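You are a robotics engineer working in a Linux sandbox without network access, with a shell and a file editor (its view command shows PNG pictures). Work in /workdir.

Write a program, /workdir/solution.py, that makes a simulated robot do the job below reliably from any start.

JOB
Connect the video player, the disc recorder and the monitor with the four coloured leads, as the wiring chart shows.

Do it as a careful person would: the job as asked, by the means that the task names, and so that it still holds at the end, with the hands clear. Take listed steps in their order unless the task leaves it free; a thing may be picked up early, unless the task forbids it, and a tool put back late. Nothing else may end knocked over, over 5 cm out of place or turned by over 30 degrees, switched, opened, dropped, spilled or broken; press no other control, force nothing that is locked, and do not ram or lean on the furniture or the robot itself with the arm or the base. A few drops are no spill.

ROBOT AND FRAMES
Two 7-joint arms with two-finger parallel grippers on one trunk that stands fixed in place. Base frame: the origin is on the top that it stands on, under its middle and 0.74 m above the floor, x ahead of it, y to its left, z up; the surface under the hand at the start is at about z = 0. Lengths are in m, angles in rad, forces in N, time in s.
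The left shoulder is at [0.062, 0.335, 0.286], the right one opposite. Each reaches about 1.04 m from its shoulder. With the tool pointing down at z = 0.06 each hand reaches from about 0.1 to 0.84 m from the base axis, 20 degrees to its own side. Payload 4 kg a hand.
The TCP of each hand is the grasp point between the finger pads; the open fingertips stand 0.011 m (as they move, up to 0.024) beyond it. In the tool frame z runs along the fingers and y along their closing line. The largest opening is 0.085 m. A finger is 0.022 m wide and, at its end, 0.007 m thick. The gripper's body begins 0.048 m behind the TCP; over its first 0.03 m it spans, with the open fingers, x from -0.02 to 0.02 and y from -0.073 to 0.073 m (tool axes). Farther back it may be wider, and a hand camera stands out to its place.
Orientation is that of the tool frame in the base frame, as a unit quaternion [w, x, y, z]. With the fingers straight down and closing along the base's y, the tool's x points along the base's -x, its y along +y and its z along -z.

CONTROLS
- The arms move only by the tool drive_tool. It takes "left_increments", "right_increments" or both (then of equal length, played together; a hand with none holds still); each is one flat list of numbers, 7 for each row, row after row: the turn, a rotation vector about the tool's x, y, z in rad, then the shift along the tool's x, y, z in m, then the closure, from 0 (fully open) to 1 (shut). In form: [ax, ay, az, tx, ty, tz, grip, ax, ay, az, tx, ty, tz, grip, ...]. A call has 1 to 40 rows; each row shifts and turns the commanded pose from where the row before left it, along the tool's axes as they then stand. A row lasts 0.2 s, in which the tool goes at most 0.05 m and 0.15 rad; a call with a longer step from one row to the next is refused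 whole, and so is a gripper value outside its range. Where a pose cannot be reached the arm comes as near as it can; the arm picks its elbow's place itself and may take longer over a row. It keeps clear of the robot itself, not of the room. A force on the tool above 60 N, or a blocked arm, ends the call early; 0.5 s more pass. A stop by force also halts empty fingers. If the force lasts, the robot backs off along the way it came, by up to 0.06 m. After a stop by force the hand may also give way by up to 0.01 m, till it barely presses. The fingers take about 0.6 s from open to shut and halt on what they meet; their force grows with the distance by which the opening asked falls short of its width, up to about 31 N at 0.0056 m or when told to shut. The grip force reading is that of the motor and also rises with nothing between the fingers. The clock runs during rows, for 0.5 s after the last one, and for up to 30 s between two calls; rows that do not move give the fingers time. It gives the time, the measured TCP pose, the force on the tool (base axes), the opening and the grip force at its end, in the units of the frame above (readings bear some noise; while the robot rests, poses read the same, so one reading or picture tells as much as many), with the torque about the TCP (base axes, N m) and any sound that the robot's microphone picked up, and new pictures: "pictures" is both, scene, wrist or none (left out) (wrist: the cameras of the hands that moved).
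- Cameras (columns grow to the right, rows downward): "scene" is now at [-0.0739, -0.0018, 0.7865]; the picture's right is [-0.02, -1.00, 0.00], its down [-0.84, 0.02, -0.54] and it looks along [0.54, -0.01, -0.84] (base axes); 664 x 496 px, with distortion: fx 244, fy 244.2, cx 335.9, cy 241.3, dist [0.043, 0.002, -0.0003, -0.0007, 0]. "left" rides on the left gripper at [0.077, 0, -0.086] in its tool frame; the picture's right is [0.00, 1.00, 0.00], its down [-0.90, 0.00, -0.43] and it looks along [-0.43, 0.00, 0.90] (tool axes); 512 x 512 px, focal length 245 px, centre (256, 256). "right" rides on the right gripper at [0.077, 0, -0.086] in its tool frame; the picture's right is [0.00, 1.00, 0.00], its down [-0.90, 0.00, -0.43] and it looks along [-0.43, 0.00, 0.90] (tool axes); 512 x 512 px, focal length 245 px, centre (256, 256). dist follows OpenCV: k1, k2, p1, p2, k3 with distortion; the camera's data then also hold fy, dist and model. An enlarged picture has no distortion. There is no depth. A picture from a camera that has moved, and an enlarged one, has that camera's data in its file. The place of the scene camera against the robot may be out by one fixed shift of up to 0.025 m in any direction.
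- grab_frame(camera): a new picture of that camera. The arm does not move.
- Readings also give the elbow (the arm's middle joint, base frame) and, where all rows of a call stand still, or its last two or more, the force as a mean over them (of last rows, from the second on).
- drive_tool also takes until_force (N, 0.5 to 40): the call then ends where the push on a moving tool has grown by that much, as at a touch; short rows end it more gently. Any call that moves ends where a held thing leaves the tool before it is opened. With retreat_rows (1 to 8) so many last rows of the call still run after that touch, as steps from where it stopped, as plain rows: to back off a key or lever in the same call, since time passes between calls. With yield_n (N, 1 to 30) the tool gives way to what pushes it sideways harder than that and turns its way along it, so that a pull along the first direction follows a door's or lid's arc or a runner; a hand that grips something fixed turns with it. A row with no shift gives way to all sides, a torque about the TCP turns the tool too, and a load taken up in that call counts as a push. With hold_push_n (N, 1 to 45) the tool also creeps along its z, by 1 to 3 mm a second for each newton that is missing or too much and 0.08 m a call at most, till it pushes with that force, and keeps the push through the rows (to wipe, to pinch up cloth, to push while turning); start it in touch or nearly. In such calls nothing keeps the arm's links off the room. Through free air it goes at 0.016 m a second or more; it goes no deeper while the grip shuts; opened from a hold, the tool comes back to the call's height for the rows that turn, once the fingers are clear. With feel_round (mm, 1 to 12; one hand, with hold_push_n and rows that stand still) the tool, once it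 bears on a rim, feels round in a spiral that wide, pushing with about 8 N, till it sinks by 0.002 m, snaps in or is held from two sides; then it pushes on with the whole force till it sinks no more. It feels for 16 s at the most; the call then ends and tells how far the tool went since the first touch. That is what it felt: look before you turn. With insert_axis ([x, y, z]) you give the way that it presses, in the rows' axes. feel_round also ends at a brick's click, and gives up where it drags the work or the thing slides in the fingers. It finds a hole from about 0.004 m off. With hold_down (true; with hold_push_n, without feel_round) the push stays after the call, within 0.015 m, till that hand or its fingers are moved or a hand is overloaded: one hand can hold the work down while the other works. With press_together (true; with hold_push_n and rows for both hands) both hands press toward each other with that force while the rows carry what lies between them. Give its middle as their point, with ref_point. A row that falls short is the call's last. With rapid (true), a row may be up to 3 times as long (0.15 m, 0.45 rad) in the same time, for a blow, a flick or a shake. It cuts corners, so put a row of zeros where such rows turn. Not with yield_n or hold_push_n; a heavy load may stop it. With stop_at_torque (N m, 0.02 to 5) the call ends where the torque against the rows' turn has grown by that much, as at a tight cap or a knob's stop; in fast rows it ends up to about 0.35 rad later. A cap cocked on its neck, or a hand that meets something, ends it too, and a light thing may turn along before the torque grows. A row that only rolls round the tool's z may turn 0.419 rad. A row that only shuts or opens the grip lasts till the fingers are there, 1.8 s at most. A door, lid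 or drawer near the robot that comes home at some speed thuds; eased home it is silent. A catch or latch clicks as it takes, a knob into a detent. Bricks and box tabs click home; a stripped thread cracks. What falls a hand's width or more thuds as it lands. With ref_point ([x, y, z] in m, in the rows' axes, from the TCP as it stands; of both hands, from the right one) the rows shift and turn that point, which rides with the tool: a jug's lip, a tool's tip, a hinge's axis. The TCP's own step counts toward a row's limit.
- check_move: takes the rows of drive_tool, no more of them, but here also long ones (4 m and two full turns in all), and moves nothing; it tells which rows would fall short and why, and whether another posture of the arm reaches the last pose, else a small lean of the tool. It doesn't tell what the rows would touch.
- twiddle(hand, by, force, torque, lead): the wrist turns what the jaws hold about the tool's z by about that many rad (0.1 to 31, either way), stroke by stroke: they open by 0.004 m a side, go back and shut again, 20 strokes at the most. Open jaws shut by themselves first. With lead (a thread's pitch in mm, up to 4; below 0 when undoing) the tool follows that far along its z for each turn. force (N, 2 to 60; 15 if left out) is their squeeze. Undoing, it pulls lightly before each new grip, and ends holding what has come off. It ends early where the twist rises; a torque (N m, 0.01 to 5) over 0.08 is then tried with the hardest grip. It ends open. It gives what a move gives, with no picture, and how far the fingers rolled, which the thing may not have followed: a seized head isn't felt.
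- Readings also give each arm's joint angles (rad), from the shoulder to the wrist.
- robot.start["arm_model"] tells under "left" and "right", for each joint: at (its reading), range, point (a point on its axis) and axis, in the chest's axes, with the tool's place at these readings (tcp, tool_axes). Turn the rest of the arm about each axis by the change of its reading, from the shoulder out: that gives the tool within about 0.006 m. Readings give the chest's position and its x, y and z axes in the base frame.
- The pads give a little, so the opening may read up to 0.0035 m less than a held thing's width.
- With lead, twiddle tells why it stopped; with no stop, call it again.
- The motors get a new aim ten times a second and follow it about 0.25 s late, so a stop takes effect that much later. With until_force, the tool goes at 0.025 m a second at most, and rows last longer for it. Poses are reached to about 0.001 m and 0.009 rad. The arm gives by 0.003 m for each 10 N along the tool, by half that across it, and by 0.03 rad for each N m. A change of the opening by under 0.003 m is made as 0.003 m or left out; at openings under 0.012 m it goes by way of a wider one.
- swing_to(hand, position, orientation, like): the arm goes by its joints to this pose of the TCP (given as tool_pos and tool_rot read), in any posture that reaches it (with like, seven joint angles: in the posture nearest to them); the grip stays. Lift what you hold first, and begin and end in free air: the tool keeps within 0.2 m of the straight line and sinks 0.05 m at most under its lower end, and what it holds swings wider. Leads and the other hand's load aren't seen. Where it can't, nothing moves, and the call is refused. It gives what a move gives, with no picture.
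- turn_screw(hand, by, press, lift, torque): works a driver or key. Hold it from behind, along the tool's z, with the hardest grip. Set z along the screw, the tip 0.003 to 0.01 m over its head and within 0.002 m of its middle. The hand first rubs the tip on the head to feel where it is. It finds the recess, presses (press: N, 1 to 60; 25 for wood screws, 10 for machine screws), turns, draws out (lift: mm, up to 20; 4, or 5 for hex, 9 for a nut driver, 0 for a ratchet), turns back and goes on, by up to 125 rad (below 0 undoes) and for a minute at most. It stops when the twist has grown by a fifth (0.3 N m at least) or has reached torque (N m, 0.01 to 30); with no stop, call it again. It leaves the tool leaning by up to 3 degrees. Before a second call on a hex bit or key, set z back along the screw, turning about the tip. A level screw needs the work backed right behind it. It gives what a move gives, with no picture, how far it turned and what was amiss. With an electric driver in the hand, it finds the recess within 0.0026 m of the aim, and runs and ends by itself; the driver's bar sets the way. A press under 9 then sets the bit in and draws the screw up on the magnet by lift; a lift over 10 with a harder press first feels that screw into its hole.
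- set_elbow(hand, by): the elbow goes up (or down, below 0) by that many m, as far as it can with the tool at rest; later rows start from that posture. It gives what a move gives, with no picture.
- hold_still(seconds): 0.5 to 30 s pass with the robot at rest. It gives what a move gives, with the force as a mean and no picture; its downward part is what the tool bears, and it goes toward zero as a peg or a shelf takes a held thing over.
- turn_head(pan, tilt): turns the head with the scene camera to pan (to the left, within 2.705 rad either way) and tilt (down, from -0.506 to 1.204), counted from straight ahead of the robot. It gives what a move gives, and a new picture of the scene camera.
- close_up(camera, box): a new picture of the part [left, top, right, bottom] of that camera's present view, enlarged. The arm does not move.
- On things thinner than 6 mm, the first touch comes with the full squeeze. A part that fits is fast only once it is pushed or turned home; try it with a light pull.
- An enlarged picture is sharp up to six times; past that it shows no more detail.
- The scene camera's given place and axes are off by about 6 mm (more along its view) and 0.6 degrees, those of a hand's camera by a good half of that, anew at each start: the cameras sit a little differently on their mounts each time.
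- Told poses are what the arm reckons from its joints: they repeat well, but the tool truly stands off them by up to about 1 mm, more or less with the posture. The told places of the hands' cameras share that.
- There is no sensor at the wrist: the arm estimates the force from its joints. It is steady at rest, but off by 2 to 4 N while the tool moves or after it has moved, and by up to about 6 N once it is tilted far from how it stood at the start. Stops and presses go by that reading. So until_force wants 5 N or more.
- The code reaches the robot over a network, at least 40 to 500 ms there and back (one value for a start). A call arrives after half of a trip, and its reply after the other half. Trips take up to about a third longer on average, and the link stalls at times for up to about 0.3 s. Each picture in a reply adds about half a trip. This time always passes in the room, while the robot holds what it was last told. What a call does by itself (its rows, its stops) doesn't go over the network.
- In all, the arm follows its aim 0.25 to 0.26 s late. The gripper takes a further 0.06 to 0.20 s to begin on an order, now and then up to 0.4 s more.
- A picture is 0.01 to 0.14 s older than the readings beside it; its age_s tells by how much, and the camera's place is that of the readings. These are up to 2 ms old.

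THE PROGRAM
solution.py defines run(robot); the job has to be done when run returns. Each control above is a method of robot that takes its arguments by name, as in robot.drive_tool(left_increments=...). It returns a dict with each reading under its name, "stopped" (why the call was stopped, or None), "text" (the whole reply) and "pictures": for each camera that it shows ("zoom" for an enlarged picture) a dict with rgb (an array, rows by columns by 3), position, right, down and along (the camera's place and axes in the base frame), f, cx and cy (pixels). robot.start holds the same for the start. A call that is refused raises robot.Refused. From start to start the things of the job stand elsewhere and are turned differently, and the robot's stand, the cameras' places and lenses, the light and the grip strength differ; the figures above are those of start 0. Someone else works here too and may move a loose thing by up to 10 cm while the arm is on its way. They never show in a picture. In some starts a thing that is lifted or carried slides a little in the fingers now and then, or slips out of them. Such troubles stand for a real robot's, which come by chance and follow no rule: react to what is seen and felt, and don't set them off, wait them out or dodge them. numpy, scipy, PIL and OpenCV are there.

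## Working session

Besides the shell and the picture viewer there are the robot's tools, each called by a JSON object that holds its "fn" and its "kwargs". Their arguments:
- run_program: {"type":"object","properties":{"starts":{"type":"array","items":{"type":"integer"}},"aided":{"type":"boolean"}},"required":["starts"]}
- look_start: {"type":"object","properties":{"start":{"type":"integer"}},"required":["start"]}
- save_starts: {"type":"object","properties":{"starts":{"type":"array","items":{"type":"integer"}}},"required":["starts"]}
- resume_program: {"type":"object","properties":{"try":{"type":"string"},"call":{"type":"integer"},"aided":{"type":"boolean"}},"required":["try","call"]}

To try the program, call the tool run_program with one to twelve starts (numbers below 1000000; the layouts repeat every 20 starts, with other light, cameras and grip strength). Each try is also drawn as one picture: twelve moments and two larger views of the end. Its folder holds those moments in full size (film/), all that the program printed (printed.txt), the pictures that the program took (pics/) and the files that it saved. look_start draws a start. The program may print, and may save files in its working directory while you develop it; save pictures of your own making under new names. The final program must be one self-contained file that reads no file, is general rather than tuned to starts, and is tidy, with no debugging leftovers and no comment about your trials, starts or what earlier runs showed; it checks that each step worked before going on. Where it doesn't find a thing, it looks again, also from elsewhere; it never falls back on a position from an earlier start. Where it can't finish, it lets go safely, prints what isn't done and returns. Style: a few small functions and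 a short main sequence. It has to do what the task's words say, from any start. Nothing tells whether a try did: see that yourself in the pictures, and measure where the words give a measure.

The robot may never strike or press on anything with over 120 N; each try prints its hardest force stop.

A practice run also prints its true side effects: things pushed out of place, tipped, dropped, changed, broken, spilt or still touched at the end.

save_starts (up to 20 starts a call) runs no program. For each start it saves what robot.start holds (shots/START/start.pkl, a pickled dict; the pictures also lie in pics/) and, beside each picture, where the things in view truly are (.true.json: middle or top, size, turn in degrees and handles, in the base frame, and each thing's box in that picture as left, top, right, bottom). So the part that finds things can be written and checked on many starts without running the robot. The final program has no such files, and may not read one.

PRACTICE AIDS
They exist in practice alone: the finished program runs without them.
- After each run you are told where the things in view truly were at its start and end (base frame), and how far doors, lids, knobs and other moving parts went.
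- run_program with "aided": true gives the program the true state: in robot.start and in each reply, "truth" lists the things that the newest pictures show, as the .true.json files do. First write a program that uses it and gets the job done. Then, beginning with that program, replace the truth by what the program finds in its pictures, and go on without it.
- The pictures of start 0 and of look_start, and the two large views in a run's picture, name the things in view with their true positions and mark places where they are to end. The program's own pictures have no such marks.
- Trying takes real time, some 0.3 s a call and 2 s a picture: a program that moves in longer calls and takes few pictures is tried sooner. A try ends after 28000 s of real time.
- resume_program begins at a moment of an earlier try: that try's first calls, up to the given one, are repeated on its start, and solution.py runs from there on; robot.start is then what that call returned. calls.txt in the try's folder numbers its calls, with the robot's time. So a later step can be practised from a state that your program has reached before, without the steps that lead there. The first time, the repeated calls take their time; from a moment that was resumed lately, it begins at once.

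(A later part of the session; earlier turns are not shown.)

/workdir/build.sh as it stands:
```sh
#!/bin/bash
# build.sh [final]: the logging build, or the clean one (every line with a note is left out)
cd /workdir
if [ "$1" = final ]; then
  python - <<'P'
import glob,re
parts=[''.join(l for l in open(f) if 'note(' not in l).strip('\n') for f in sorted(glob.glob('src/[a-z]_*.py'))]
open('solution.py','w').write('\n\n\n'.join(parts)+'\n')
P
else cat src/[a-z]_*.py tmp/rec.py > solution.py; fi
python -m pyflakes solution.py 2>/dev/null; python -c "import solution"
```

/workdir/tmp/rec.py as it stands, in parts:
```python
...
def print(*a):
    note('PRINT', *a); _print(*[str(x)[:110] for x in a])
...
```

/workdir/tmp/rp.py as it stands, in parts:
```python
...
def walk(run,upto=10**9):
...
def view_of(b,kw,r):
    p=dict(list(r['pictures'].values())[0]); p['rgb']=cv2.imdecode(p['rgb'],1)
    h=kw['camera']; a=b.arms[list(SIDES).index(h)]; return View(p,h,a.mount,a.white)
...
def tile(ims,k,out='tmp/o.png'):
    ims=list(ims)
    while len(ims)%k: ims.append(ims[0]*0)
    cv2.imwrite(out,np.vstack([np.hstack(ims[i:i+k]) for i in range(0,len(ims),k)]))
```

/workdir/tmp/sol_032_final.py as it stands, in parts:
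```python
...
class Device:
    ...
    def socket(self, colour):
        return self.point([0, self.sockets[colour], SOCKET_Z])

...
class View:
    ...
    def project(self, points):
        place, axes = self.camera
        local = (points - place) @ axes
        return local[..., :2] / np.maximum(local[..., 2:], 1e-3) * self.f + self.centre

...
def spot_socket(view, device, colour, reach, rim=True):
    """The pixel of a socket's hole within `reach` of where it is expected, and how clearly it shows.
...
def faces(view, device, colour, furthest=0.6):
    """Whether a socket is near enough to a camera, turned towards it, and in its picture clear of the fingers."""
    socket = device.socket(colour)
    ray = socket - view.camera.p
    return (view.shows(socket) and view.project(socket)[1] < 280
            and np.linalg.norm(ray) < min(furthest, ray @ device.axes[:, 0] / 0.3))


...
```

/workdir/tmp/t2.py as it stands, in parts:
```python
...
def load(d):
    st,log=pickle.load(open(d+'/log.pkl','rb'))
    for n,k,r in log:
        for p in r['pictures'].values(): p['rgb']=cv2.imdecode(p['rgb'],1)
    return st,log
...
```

```bash
cd /workdir; ls runs/032_start187 runs/032_start187/pics | head -20; ls runs/032_start187/pics | wc -l; cat runs/032_start187/printed.txt; sed -n 1,110p runs/032_start187/calls.txt | awk '{printf "%s:%s:%s ", $1,$2,substr($4,1,5)}'; echo; head -c 600 runs/032_start187/pics/$(ls runs/032_start187/pics | grep json | sed -n 12p)
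```

```text
runs/032_start187:
calls.txt
film
film.png
pics
printed.txt
solution.py

runs/032_start187/pics:
000_left.json
000_left.png
000_right.json
000_right.png
000_scene.json
000_scene.png
006_left.json
006_left.png
007_right.json
007_right.png
010_left.json
162
Setback: the left hand does not hold what it should
Setback: the left hand does not hold what it should
Setback: the left hand does not hold what it should
Setback: the white lead cannot be carried that way
Setback: the left hand does not hold what it should
Not done: the white plug is not in the player.
Not done: the white plug is not in the recorder.
1:1.2:drive 2:2.6:drive 3:7.0:swing 4:10.9:swing 5:11.0:grab_ 6:11.2:grab_ 7:16.1:swing 8:16.2:grab_ 9:18.0:swing 10:18.1:grab_ 11:22.2:swing 12:22.3:grab_ 13:26.3:swing 14:30.2:swing 15:30.3:grab_ 16:32.2:swing 17:32.3:grab_ 18:37.8:swing 19:38.0:grab_ 20:42.5:swing 21:50.3:grab_ 22:50.5:grab_ 23:58.4:swing 24:58.5:close 25:60.5:drive 26:61.7:drive 27:62.9:drive 28:64.5:drive 29:68.2:swing 30:75.2:swing 31:76.6:drive 32:79.2:drive 33:80.8:drive 34:80.9:close 35:81.8:drive 36:86.5:drive 37:87.5:drive 38:88.9:drive 39:90.1:drive 40:93.3:swing 41:97.5:swing 42:97.6:grab_ 43:97.8:grab_ 44:109.5:swing 45:114.9:swing 46:115.0:close 47:116.7:drive 48:118.0:drive 49:119.2:drive 50:121.3:drive 51:122.8:drive 52:126.9:swing 53:130.5:swing 54:133.4:swing 55:133.5:grab_ 56:133.7:grab_ 57:136.8:swing 58:139.0:swing 59:139.1:grab_ 60:139.3:grab_ 61:142.9:swing 62:145.5:swing 63:145.6:grab_ 64:145.8:grab_ 65:153.4:swing 66:153.5:close 67:155.3:drive 68:156.5:drive 69:157.5:drive 70:159.1:drive 71:163.1:swing 72:168.6:swing 73:171.7:swing 74:173.1:drive 75:175.7:drive 76:177.3:drive 77:177.4:close 78:178.4:drive 79:182.3:drive 80:183.5:drive 81:185.1:drive 82:186.3:drive 83:190.3:swing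 84:194.6:swing 85:194.7:grab_ 86:194.8:grab_ 87:200.7:swing 88:200.8:close 89:202.5:drive 90:203.7:drive 91:204.9:drive 92:206.3:drive 93:209.2:swing 94:213.4:swing 95:215.7:swing 96:217.1:drive 97:219.7:drive 98:221.3:drive 99:221.4:close 100:222.3:drive 101:227.3:drive 102:228.4:drive 103:229.8:drive 104:231.0:drive 105:233.8:swing 106:235.7:swing 107:239.7:swing 108:239.8:grab_ 109:240.0:grab_ 110:247.7:swing 
{"position": [0.1692, 0.2606, 0.4201], "right": [-0.197, 0.9749, -0.1037], "down": [0.8281, 0.222, 0.5148], "along": [0.525, 0.0156, -0.851], "f": 245.3, "cx": 256.0, "cy": 256.0, "age_s": 0.033}
```

View /workdir/runs/032_start187/film.png

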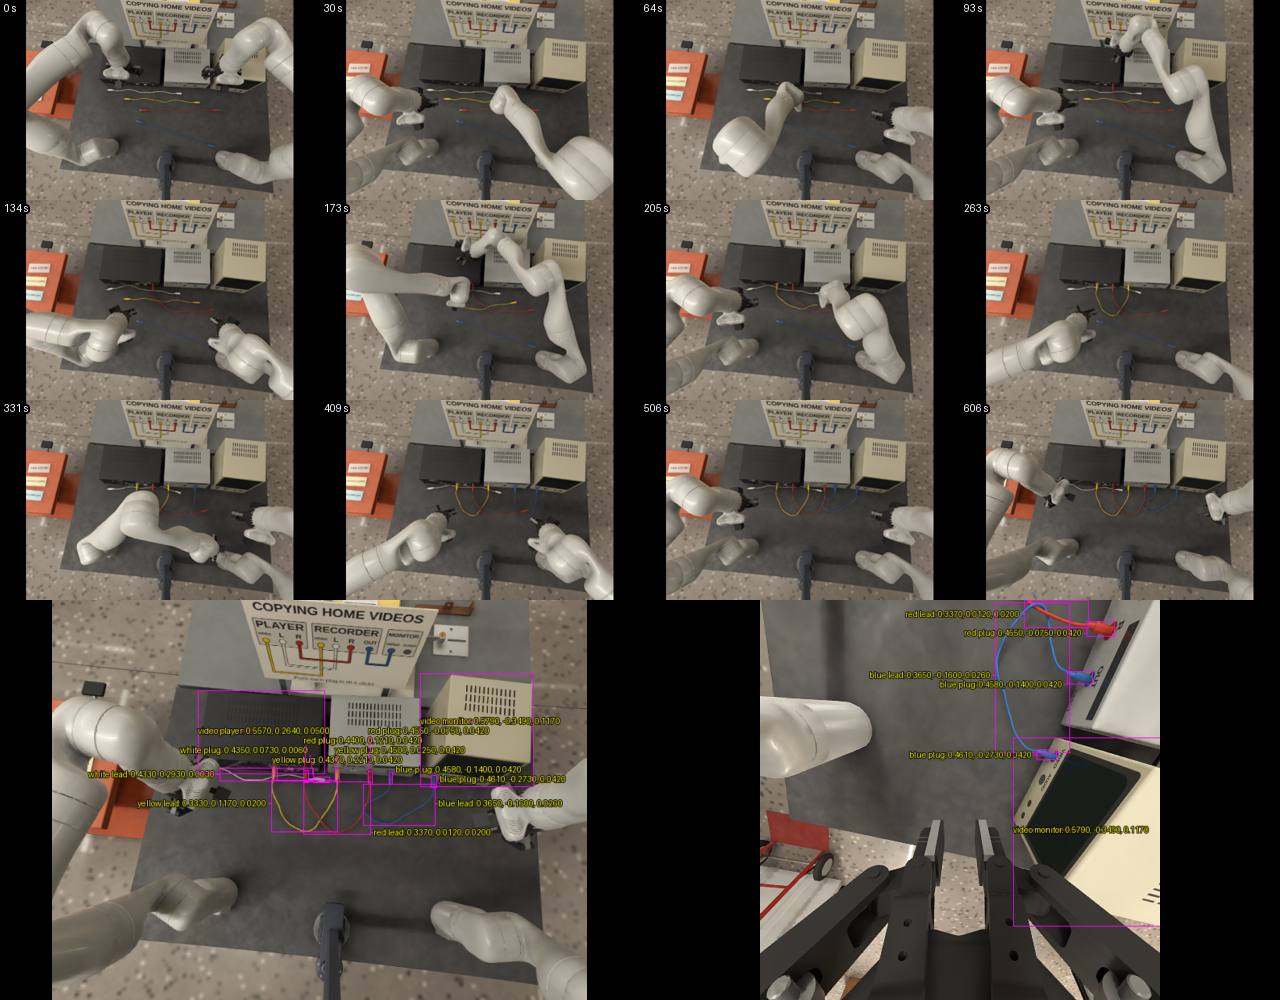

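```bash
cd /workdir && ls runs/032_start187/pics | grep -i zoom | grep png | tr '\n' ' '; python - <<'E'
import cv2,glob,numpy as np,json
for run,out in (('032_start187','tmp/o.png'),('032_start199','tmp/o2.png')):
    fs=sorted(glob.glob(f'runs/{run}/pics/*zoom*.png'))
    ims=[]
    for f in fs:
        im=cv2.resize(cv2.imread(f),(280,280),interpolation=cv2.INTER_AREA); j=json.load(open(f[:-3]+'json'))
        cv2.putText(im,f.split('/')[-1][:3]+' %.2f %.2f'%tuple(j['position'][:2]),(5,270),0,0.6,(0,255,0),2); ims.append(im)
    while len(ims)%7: ims.append(ims[0]*0)
    cv2.imwrite(out,np.vstack([np.hstack(ims[i:i+7]) for i in range(0,len(ims),7)]))
E
bash build.sh
```

```text
031_zoom.png 044_zoom.png 059_zoom.png 084_zoom.png 097_zoom.png 110_zoom.png 123_zoom.png 138_zoom.png 159_zoom.png 171_zoom.png 185_zoom.png 197_zoom.png 212_zoom.png 237_zoom.png 260_zoom.png 272_zoom.png 286_zoom.png 311_zoom.png 
```

View /workdir/tmp/o.png

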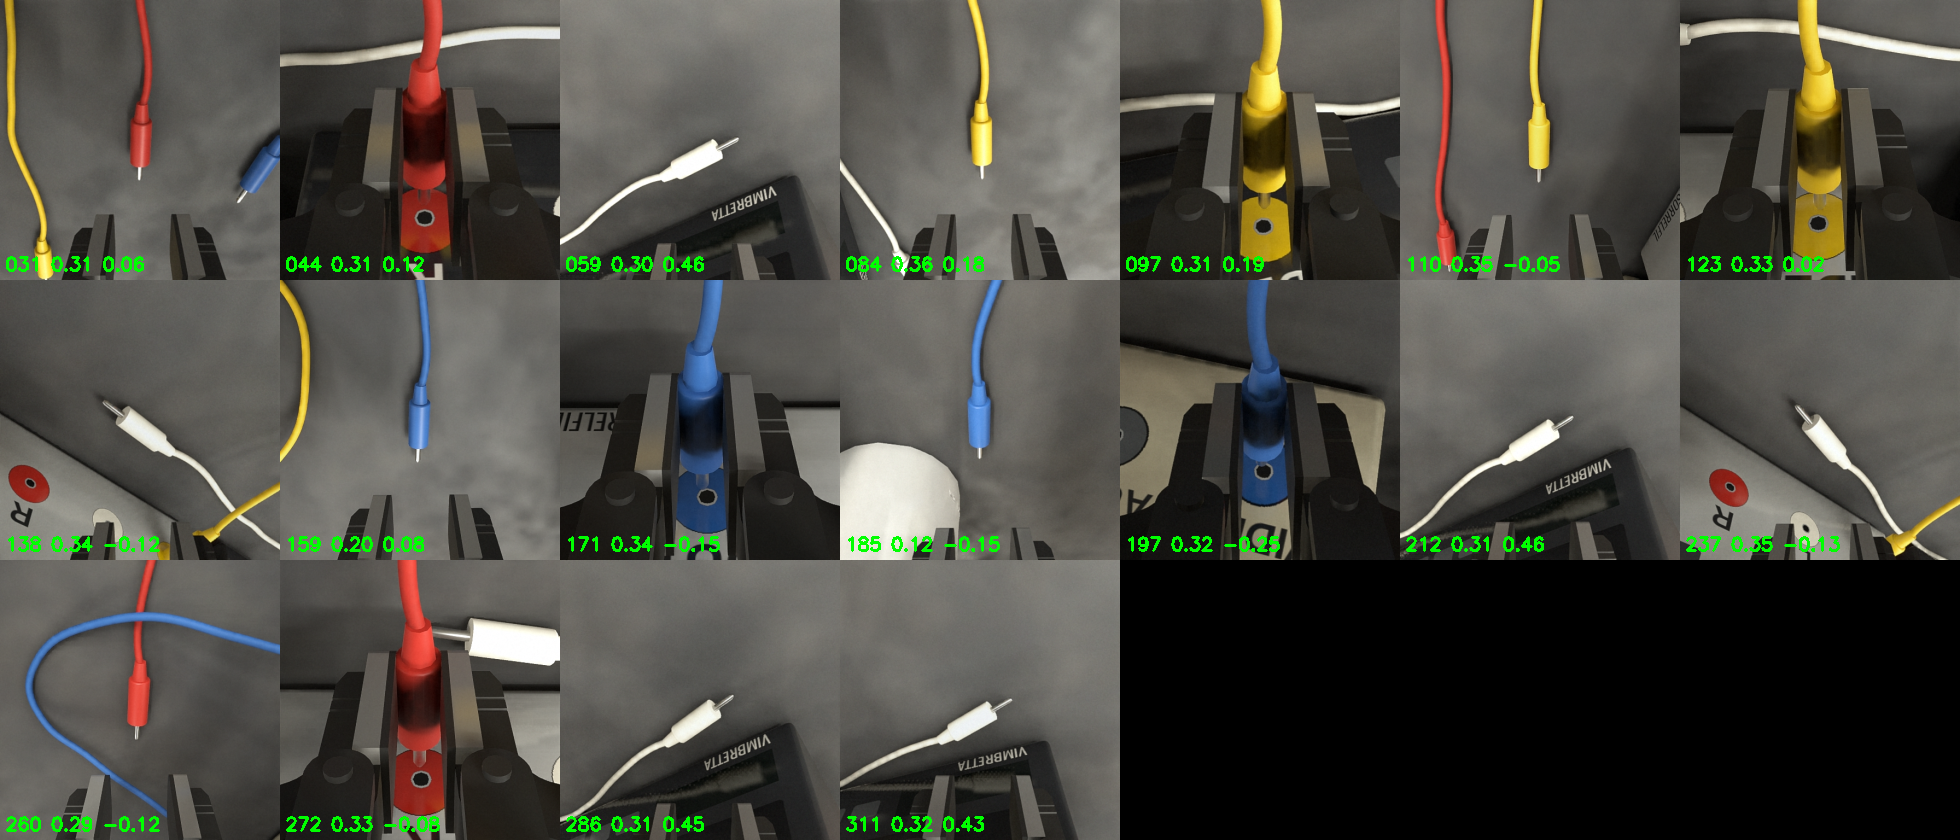

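View /workdir/tmp/o2.png

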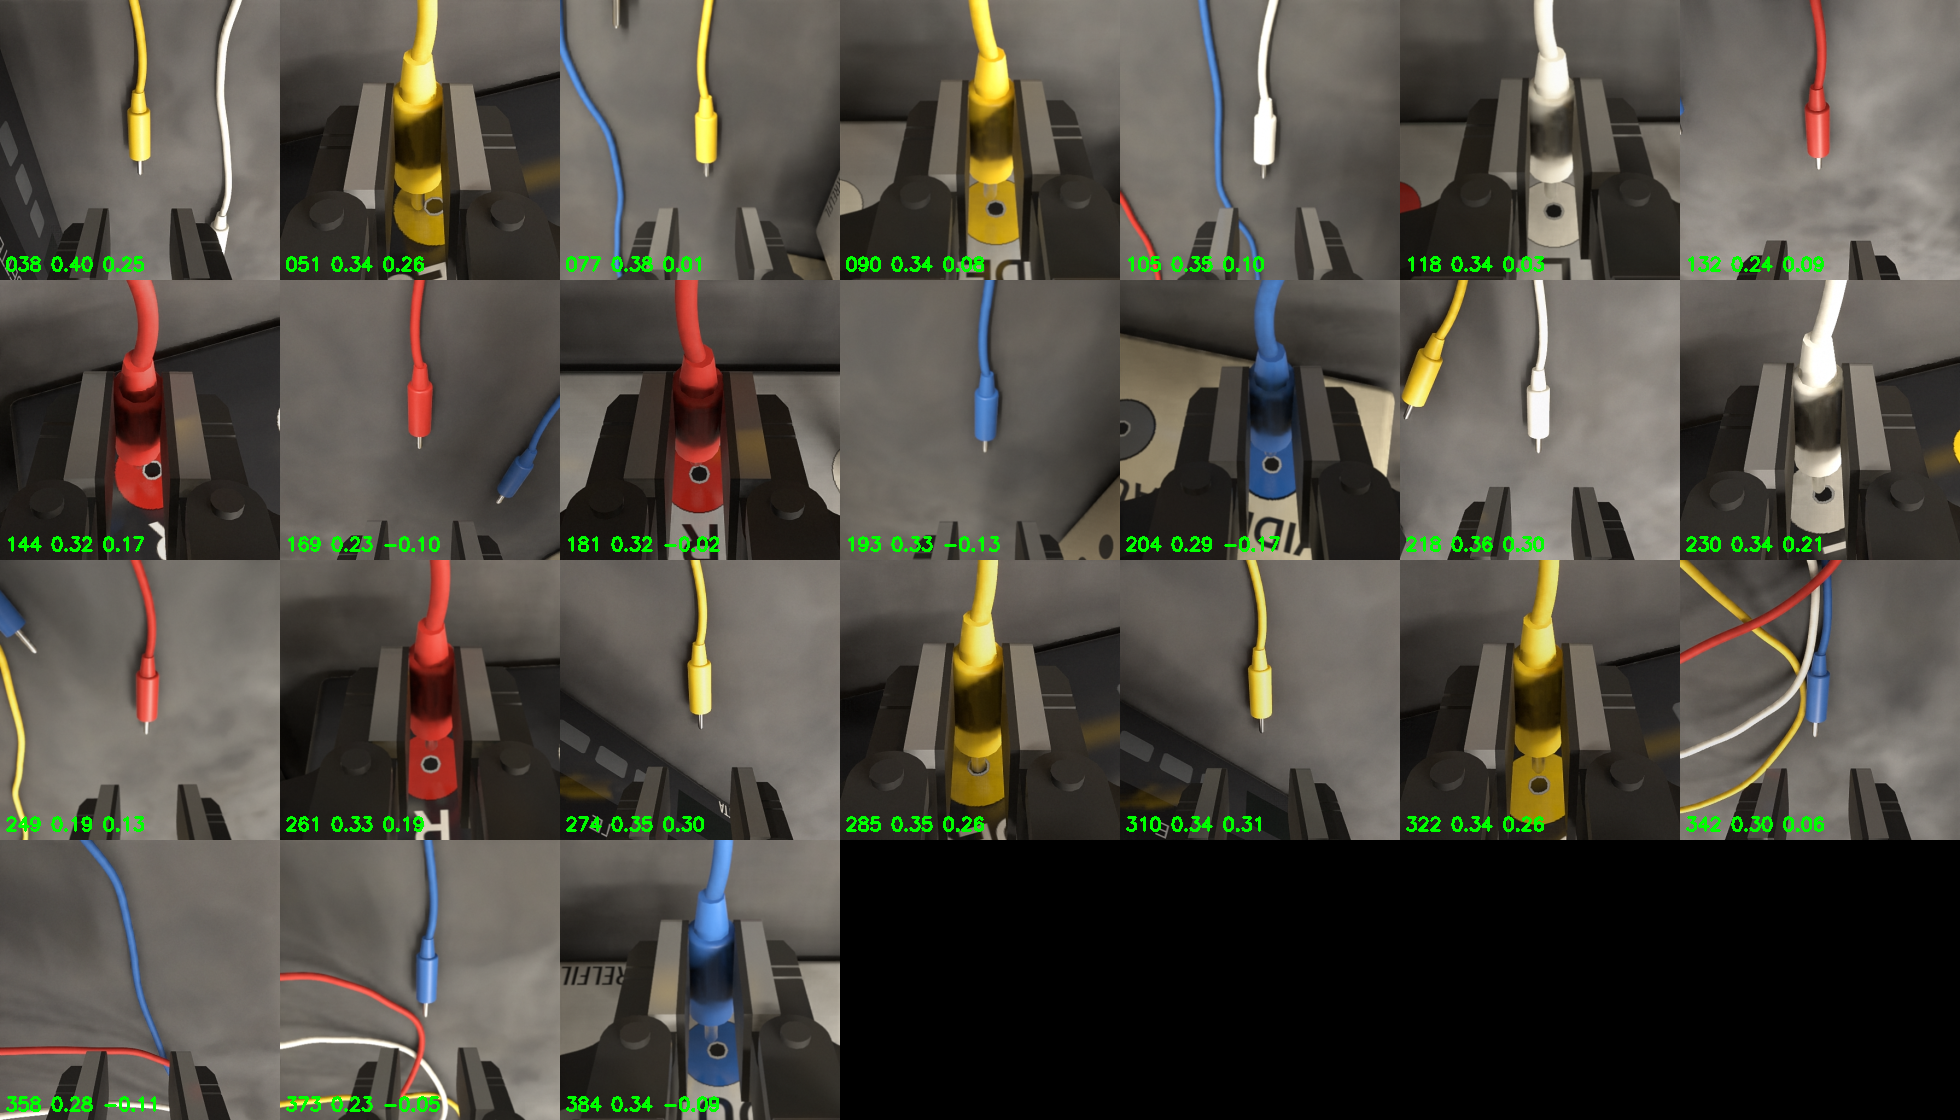

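{"fn": "run_program", "kwargs": {"starts": [187,199]}}

```text
start 187: the program ran to its end; ended at 619 s after 311 calls; force stops 0; side effects: none; picture: runs/033_start187/film.png
truly, at the start (base frame, m): yellow lead middle [0.369, 0.058, 0.003]; yellow plug middle [0.356, 0.28, 0.006], turned 3.0 degrees; yellow plug middle [0.377, -0.165, 0.006], turned -178.0 degrees; white lead middle [0.416, 0.173, 0.003]; white plug middle [0.403, 0.396, 0.006], turned 3.0 degrees; white plug middle [0.424, -0.05, 0.006], turned -178.0 degrees; red lead middle [0.319, -0.055, 0.003]; red plug middle [0.296, 0.166, 0.006], turned 7.0 degrees; red plug middle [0.339, -0.278, 0.006], turned -175.0 degrees; blue lead middle [0.174, -0.041, 0.003]; blue plug middle [0.221, 0.177, 0.006], turned -12.0 degrees; blue plug middle [0.124, -0.258, 0.006], turned 167.0 degrees; video monitor middle [0.578, -0.35, 0.117], turned -92.0 degrees; video player middle [0.557, 0.264, 0.05], turned -88.0 degrees; disc recorder middle [0.577, -0.075, 0.055], turned -87.0 degrees
truly, at the end (base frame, m): yellow lead middle [0.333, 0.116, 0.02]; yellow plug middle [0.437, 0.22, 0.042], turned 91.0 degrees; yellow plug middle [0.45, 0.025, 0.042], turned -92.0 degrees; white lead middle [0.335, 0.069, 0.02]; white plug middle [0.438, 0.171, 0.042], turned -88.0 degrees; white plug middle [0.453, -0.025, 0.042], turned -89.0 degrees; red lead middle [0.337, 0.011, 0.021]; red plug middle [0.44, 0.121, 0.042], turned -79.0 degrees; red plug middle [0.455, -0.075, 0.042], turned -88.0 degrees; blue lead middle [0.364, -0.16, 0.027]; blue plug middle [0.458, -0.14, 0.042], turned -86.0 degrees; blue plug middle [0.461, -0.273, 0.042], turned 94.0 degrees; video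 monitor middle [0.579, -0.349, 0.117], turned -93.0 degrees; video player middle [0.557, 0.264, 0.05], turned -88.0 degrees
Setback: the left hand does not hold what it should
Setback: the left hand does not hold what it should

start 199: the program ran to its end; ended at 795 s after 398 calls; force stops 0; side effects: none; picture: runs/033_start199/film.png
truly, at the start (base frame, m): yellow lead middle [0.403, 0.127, 0.003]; yellow plug middle [0.412, 0.35, 0.006], turned -2.0 degrees; yellow plug middle [0.39, -0.095, 0.006], turned 177.0 degrees; white lead middle [0.357, 0.215, 0.003]; white plug middle [0.364, 0.437, 0.006], turned -2.0 degrees; white plug middle [0.345, -0.008, 0.006], turned 177.0 degrees; red lead middle [0.247, -0.005, 0.003]; red plug middle [0.233, 0.217, 0.006], turned 4.0 degrees; red plug middle [0.257, -0.228, 0.006], turned -178.0 degrees; blue lead middle [0.325, -0.029, 0.003]; blue plug middle [0.308, 0.193, 0.006], turned 5.0 degrees; blue plug middle [0.339, -0.252, 0.006], turned -177.0 degrees; video player middle [0.582, 0.322, 0.05], turned -88.0 degrees; disc recorder middle [0.585, -0.025, 0.055], turned -90.0 degrees; video monitor middle [0.539, -0.305, 0.117], turned -101.0 degrees
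truly, at the end (base frame, m): yellow lead middle [0.351, 0.18, 0.021]; yellow plug middle [0.462, 0.279, 0.042], turned -96.0 degrees; yellow plug middle [0.463, 0.08, 0.042], turned -94.0 degrees; white lead middle [0.352, 0.129, 0.021]; white plug middle [0.463, 0.228, 0.042], turned -85.0 degrees; white plug middle [0.463, 0.03, 0.042], turned 131.0 degrees; red lead middle [0.353, 0.078, 0.022]; red plug middle [0.465, 0.178, 0.042], turned -85.0 degrees; red plug middle [0.463, -0.02, 0.042], turned -97.0 degrees; blue lead middle [0.332, -0.133, 0.022]; blue plug middle [0.463, -0.085, 0.042], turned -91.0 degrees; blue plug middle [0.435, -0.212, 0.042], turned 82.0 degrees; video monitor middle [0.54, -0.305, 0.117], turned -101.0 degrees; video player middle [0.583, 0.322, 0.05], turned -88.0 degrees
Setback: the player's yellow socket is not before the plug
Setback: the player's red socket is not before the plug
Setback: the player's white socket is not before the plug
Setback: there is no room for the fingers at the blue plug
```

```bash
cd /workdir && grep -E "survey|follow player|standoff|job|PRINT|depth" runs/033_start199/notes.txt | cut -c1-330 | awk '{ if (/survey/) print; else print substr($0,1,100)}' | head -70; echo; grep -E "survey|drag|pinch|gripped|down|PRINT|stuck" runs/033_start187/notes.txt | cut -c1-250 | head -50
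```

```text
  25 t= 51.3 survey 6 25 0.160 {monitor:[0.432 -0.284 -0.188] recorder:[0.475 -0.0256 0.0045] player:[0.471 0.318 0.0301]} [[-0.0004 0.0032 0.0098 -0.0025 0.0039 -0.0026] [-0.0025 0.0038 -0.0005 0.0023 -0.0051 0.0043]]
  27 t= 51.3 follow player 2 0.0080
  27 t= 51.3 job yellow player left -2.221 0.200 0.250 [0.411 0.347] 86 0.600
  42 t= 94.4 standoff -0.472 [-0.0063 -0.0018 0.0000]
  49 t=106.0 PRINT Setback: the player's yellow socket is not before the plug
  53 t=113.3 follow player 3 0.0087
  57 t=118.9 follow player 3 0.0007
  61 t=125.7 follow player 2 0.0078
  61 t=125.7 job yellow recorder right -1.913 0.200 0.0000 [0.392 -0.0897] -85 0.800
  76 t=156.3 standoff 0.583 [-0.0000 0.0000 0.0000]
  78 t=161.0 depth 0.0031
  87 t=173.9 follow player 2 0.0012
  87 t=173.9 job white recorder right -1.321 0.200 0.0000 [0.345 -0.0042] -91 1.000
 102 t=206.3 standoff 0.553 [0.0000 0.0000 0.0000]
 104 t=211.7 depth 0.0036
 113 t=225.6 follow player 2 0.0025
 113 t=225.6 job red player left -0.555 0.450 0.250 [0.233 0.213] 92 0.900
 128 t=257.6 standoff -0.434 [-0.0102 -0.0063 0.0000]
 135 t=269.9 PRINT Setback: the player's red socket is not before the plug
 139 t=277.6 follow player 3 0.0077
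 143 t=282.8 follow player 3 0.0003
 147 t=289.7 follow player 2 0.0083
 147 t=289.7 job red recorder right -1.268 0.450 0.0000 [0.260 -0.223] -91 0.700
 162 t=321.5 standoff 0.501 [0.0006 0.0003 -0.0000]
 164 t=326.2 depth 0.0020
 172 t=337.6 follow player 2 0.0192
 172 t=337.6 job blue monitor right -0.753 0.450 -0.250 [0.341 -0.249] -85 0.600
 186 t=365.1 standoff 0.579 [-0.0006 -0.0004 -0.0000]
 188 t=371.1 depth 0.0070
 197 t=383.6 follow player 1 0.0045
 197 t=383.6 job white player left -1.873 0.200 0.250 [0.363 0.397] 86 0.700
 211 t=410.6 standoff -0.0000 [0.0104 -0.0047 -0.0000]
 218 t=421.9 PRINT Setback: the player's white socket is not before the plug
 222 t=429.0 follow player 2 0.0245
 226 t=434.1 follow player 3 0.0010
 230 t=440.9 follow player 2 0.0102
 230 t=440.9 job red player right -1.308 0.330 0.0000 [0.231 0.223] 74 0.800
 247 t=473.4 standoff 0.108 [-0.0009 0.0037 -0.0000]
 249 t=483.4 depth -0.0021
 265 t=521.0 follow player 0 0.0000
 265 t=521.0 job white player left -1.799 0.200 0.250 [0.360 0.399] 80 0.500
 280 t=550.4 standoff -0.0854 [-0.0057 0.0021 0.0000]
 282 t=556.6 depth -0.0086
 285 t=557.9 standoff -0.501 [-0.0055 0.0020 -0.0000]
 287 t=567.5 depth -0.0076
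 301 t=593.3 follow player 0 0.0000
 301 t=593.3 job yellow player left -2.525 0.200 0.250 [0.420 0.376] 46 0.400
 315 t=619.7 standoff -0.0000 [-0.0089 -0.0032 0.0000]
 317 t=626.1 depth -0.0102
 320 t=627.4 standoff -0.0000 [-0.0092 0.0020 -0.0000]
 323 t=648.1 depth -0.0211
 326 t=649.2 standoff -0.325 [-0.0008 0.0009 0.0000]
 328 t=658.8 depth -0.0070
 336 t=669.9 job blue recorder left -1.261 0.200 0.0000 [0.276 0.159] 103 1.000
 338 t=677.9 PRINT Setback: there is no room for the fingers at the blue plug
 350 t=696.4 job blue recorder right -1.916 0.200 0.0000 [0.253 0.0423] 80 0.700
 350 t=696.4 job blue recorder left -1.616 0.200 0.0000 [0.276 0.105] 91 0.900
 365 t=736.3 job blue recorder right -2.272 0.200 0.0000 [0.258 0.0420] 69 0.600
 380 t=765.1 standoff 0.491 [-0.0014 -0.0003 0.0000]
 382 t=770.1 depth 0.0028

  20 t= 42.8 survey 6 23 0.0666 {monitor:[0.469 -0.345 -0.0368] player:[0.445 0.261 0.0348] recorder:[0.467 -0.0797 0.0524]} [[-0.0022 0.0007 -0.0038 0.0035 0.0058 0.0000] [0.0001 0.0005 -0.0020 0.0001 -0.0009 0.0018]]
  26 t= 62.8 down [0.0001 0.0004 -0.0004] [-0.1000 0.100 1.000]
  27 t= 64.0 gripped 0.0119
  46 t= 98.7 drag white left 0.791 plug [0.402 0.395] 92 at [0.399 0.402] -45 0.350 [-0.0600 -0.0300] -0.700
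  49 t=115.5 pinch [-0.0032 0.0062 0.0000] 0.0327 0.0000
  51 t=118.4 down [-0.0007 -0.0001 -0.0002] [0.700 1.100 0.1000]
  52 t=119.4 gripped 0.0000
  54 t=123.0 PRINT Setback: the left hand does not hold what it should
  70 t=154.1 down [0.0002 -0.0001 0.0003] [0.400 1.400 0.900]
  71 t=155.1 gripped 0.0119
  95 t=200.4 down [0.0005 0.0007 -0.0004] [-0.600 -0.800 0.100]
  96 t=201.6 gripped 0.0119
 117 t=236.7 drag white left -0.846 plug [0.423 -0.0398] -91 at [0.422 -0.0447] 45 0.350 [-0.0600 -0.0300] 0.700
 120 t=248.6 pinch [-0.0048 -0.0098 0.0000] 0.0384 0.0000
 122 t=251.5 down [0.0008 0.0007 -0.0001] [-0.700 0.0000 -0.300]
 123 t=252.7 gripped 0.0116
 125 t=258.4 dragged 0.0116 [-0.200 -0.100 -0.700]
 136 t=280.4 down [-0.0006 0.0004 -0.0000] [0.900 0.400 0.700]
 137 t=281.4 gripped 0.0116
 163 t=325.6 down [-0.0003 -0.0003 0.0004] [-0.100 0.800 -0.100]
 164 t=326.6 gripped 0.0116
 185 t=363.0 drag white left 3.348 plug [0.416 0.371] 97 at [0.410 0.379] -30 0.350 [-0.0900 -0.0300] -0.700
 188 t=382.2 pinch [-0.0017 0.0005 0.0000] 0.0417 0.0000
 190 t=385.3 down [0.0004 0.0005 0.0005] [0.700 0.500 0.0000]
 191 t=386.5 gripped 0.0000
 193 t=389.9 PRINT Setback: the left hand does not hold what it should
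 211 t=425.6 down [0.0005 0.0008 -0.0002] [-0.300 0.300 1.100]
 212 t=426.8 gripped 0.0119
 236 t=470.4 down [0.0002 0.0002 0.0006] [0.900 1.100 1.300]
 237 t=471.4 gripped 0.0119
 257 t=505.0 drag white right -0.0219 plug [0.416 0.333] 86 at [0.408 0.291] 30 0.150 [-0.0900 -0.0300] 0.0000
 261 t=520.7 pinch [-0.0002 -0.0077 0.0000] 0.0390 0.0000
 263 t=523.8 down [-0.0007 -0.0006 -0.0010] [-0.300 -0.800 1.300]
 264 t=525.0 gripped 0.0031
 266 t=532.0 dragged 0.0031 [0.0000 0.400 0.300]
 280 t=560.8 down [-0.0004 0.0000 0.0001] [1.600 0.600 0.200]
 281 t=562.2 gripped 0.0116
```

```bash
cd /workdir && cat > tmp/e19.py <<'E'
"""all drags: where on the lead, skew, opening, outcome"""
import pickle,glob,numpy as np
wrap=lambda a:(a+90)%180-90
rows=[]
for f in sorted(glob.glob('runs/0[23][0-9]_*/log.pkl')):
    if f[5:8]<'027': continue
    st,log=pickle.load(open(f,'rb')); cur=None
    for name,kw,r in log:
        if name!='note': continue
        a=kw['args']
        if a[0]=='drag': cur=dict(run=f[6:-8].replace('start',''),col=a[1],plug=np.array(a[5]),ph=a[6],at=np.array(a[8]),h=a[9],tilt=a[10],shift=a[11],sw=a[12]); rows.append(cur)
        elif a[0]=='job': pass
        elif a[0]=='rank': cur=None
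        elif cur is not None:
            if a[0]=='pinch': cur['at']=cur['at']+np.array(a[1])[:2]; cur['open']=a[2]; cur['h']+=np.degrees(a[3])
            if a[0]=='gripped': cur['w']=float(a[1])
            if a[0]=='dragged': cur['d']=float(a[1])
            if a[0]=='PRINT': cur['msg']=a[2][:40]
for c in sorted(rows,key=lambda c:c.get('open',0)):
    d=c['at']-c['plug']; u=np.array([np.cos(np.radians(c['ph'])),np.sin(np.radians(c['ph']))])
    print(c['run'],c['col'][:3],'al %4.0f'%(1000*d@u),'dist %3.0f'%(1000*np.linalg.norm(d)),'skew %3.0f'%wrap(c['h']-c['ph']),'t',c['tilt'],'op %2.0f'%(1000*c.get('open',0)),'w',c.get('w'),c.get('d'),c.get('msg',''))
E
python tmp/e19.py; echo; for f in runs/02[789]_*/notes.txt runs/03[013]_*/notes.txt; do awk -v r=$(dirname $f) '/follow/ && $NF>=0.005 && $(NF-1)>0 {n++; s=s" "$1":"substr($(NF-2),1,1)$(NF-1)":"int($NF*1000)} END {if(n) print r, n, substr(s,1,110)}' $f; done
```

```text
runs/027_start29 3  64:r5:5 116:p1:5 170:r4:6
runs/028_start34 1  47:p2:5
runs/028_start50 2  144:r3:5 170:r1:5
runs/028_start53 2  407:r1:5 431:r1:7
runs/029_start75 1  49:p3:6
runs/031_start165 1  77:r5:5
runs/031_start175 3  58:p3:6 107:r3:5 131:r2:5
runs/033_start199 8  27:p2:8 53:p3:8 61:p2:7 139:p3:7 147:p2:8 172:p2:19 222:p2:24 230:p2:10Traceback (most recent call last):
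  File "/workdir/tmp/e19.py", line 15, in <module>
    if a[0]=='pinch': cur['at']=cur['at']+np.array(a[1])[:2]; cur['open']=a[2]; cur['h']+=np.degrees(a[3])
                                                                                                     ~^^^
IndexError: list index out of range
```

```bash
cd /workdir && sed -i 's/np.degrees(a\[3\])/np.degrees(a[3] if len(a)>3 else 0)/' tmp/e19.py && python tmp/e19.py; cat > tmp/e20.py <<'E'
"""draw the sightings of the far pictures: python tmp/e20.py RUN device n n .."""
exec(open('tmp/rp.py').read())
run,dev,ns=sys.argv[1],sys.argv[2],[int(x) for x in sys.argv[3:]]
ims=[]
for b,name,kw,r in walk(run,max(ns)):
    if name=='grab_frame' and b.n in ns:
        v=view_of(b,kw,r); d=b.devices[dev]; im=cv2.resize(v.rgb.astype(np.uint8)[:,:,::-1],None,fx=4,fy=4,interpolation=cv2.INTER_CUBIC)
        for c in d.sockets:
            e=v.project(d.socket(c)); cv2.drawMarker(im,tuple(int(x) for x in (e+0.5)*4),(0,255,0),cv2.MARKER_CROSS,8)
            out=[]
            for reach in (0.004,0.02):
                p,q=spot_socket(v,d,c,reach); out.append((np.round(p-e,1),round(float(q),2)))
            cv2.circle(im,tuple(int(x) for x in (p+0.5)*4),5,(255,0,255),1)
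            print(b.n,kw['camera'],c,bool(faces(v,d,c)),out)
        c0=(v.project(d.socket(list(d.sockets)[1]))*4).astype(int); c0=np.clip(c0,250,2048-250)
        ims.append(im[c0[1]-200:c0[1]+200,c0[0]-250:c0[0]+250])
tile(ims,min(4,len(ims)))
E
python tmp/e20.py 033_start199 player 26 27 52 53
```

```text
26 left yellow False [(array([1.9, 0.9]), -0.0), (array([ 3.1, -3.6]), 0.84)]
26 left white False [(array([-2.1, -0.4]), 0.0), (array([-2.6, -0.7]), 0.33)]
26 left red True [(array([ 2.2, -0.1]), 0.42), (array([ 2.2, -0.1]), 0.42)]
27 right yellow False [(array([-4.3, -0.5]), -0.0), (array([-20.8,  -2.3]), -0.0)]
27 right white False [(array([3.1, 0.1]), 0.0), (array([ 3.1, -2.4]), 0.0)]
27 right red False [(array([ 1.3, -0.7]), 0.0), (array([ 2. , -1.2]), 0.18)]
52 left yellow True [(array([0.5, 2. ]), -0.0), (array([ 4.3, -2.2]), 0.98)]
52 left white True [(array([ 2.5, -0.6]), 0.0), (array([ 3.3, -1.1]), 1.34)]
52 left red True [(array([2.4, 0.4]), 0.0), (array([2.4, 0.4]), 0.57)]
53 right yellow False [(array([-8.2,  0.8]), -0.0), (array([-39.2,   4. ]), -0.0)]
53 right white False [(array([-7.3,  0.6]), 0.0), (array([-35. ,   2.7]), 0.0)]
53 right red False [(array([-6.5,  0.3]), -0.0), (array([-31.2,   1.6]), -0.0)]Traceback (most recent call last):
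  File "/workdir/tmp/e19.py", line 18, in <module>
    if a[0]=='PRINT': cur['msg']=a[2][:40]
                                 ~^^^
IndexError: list index out of range
```

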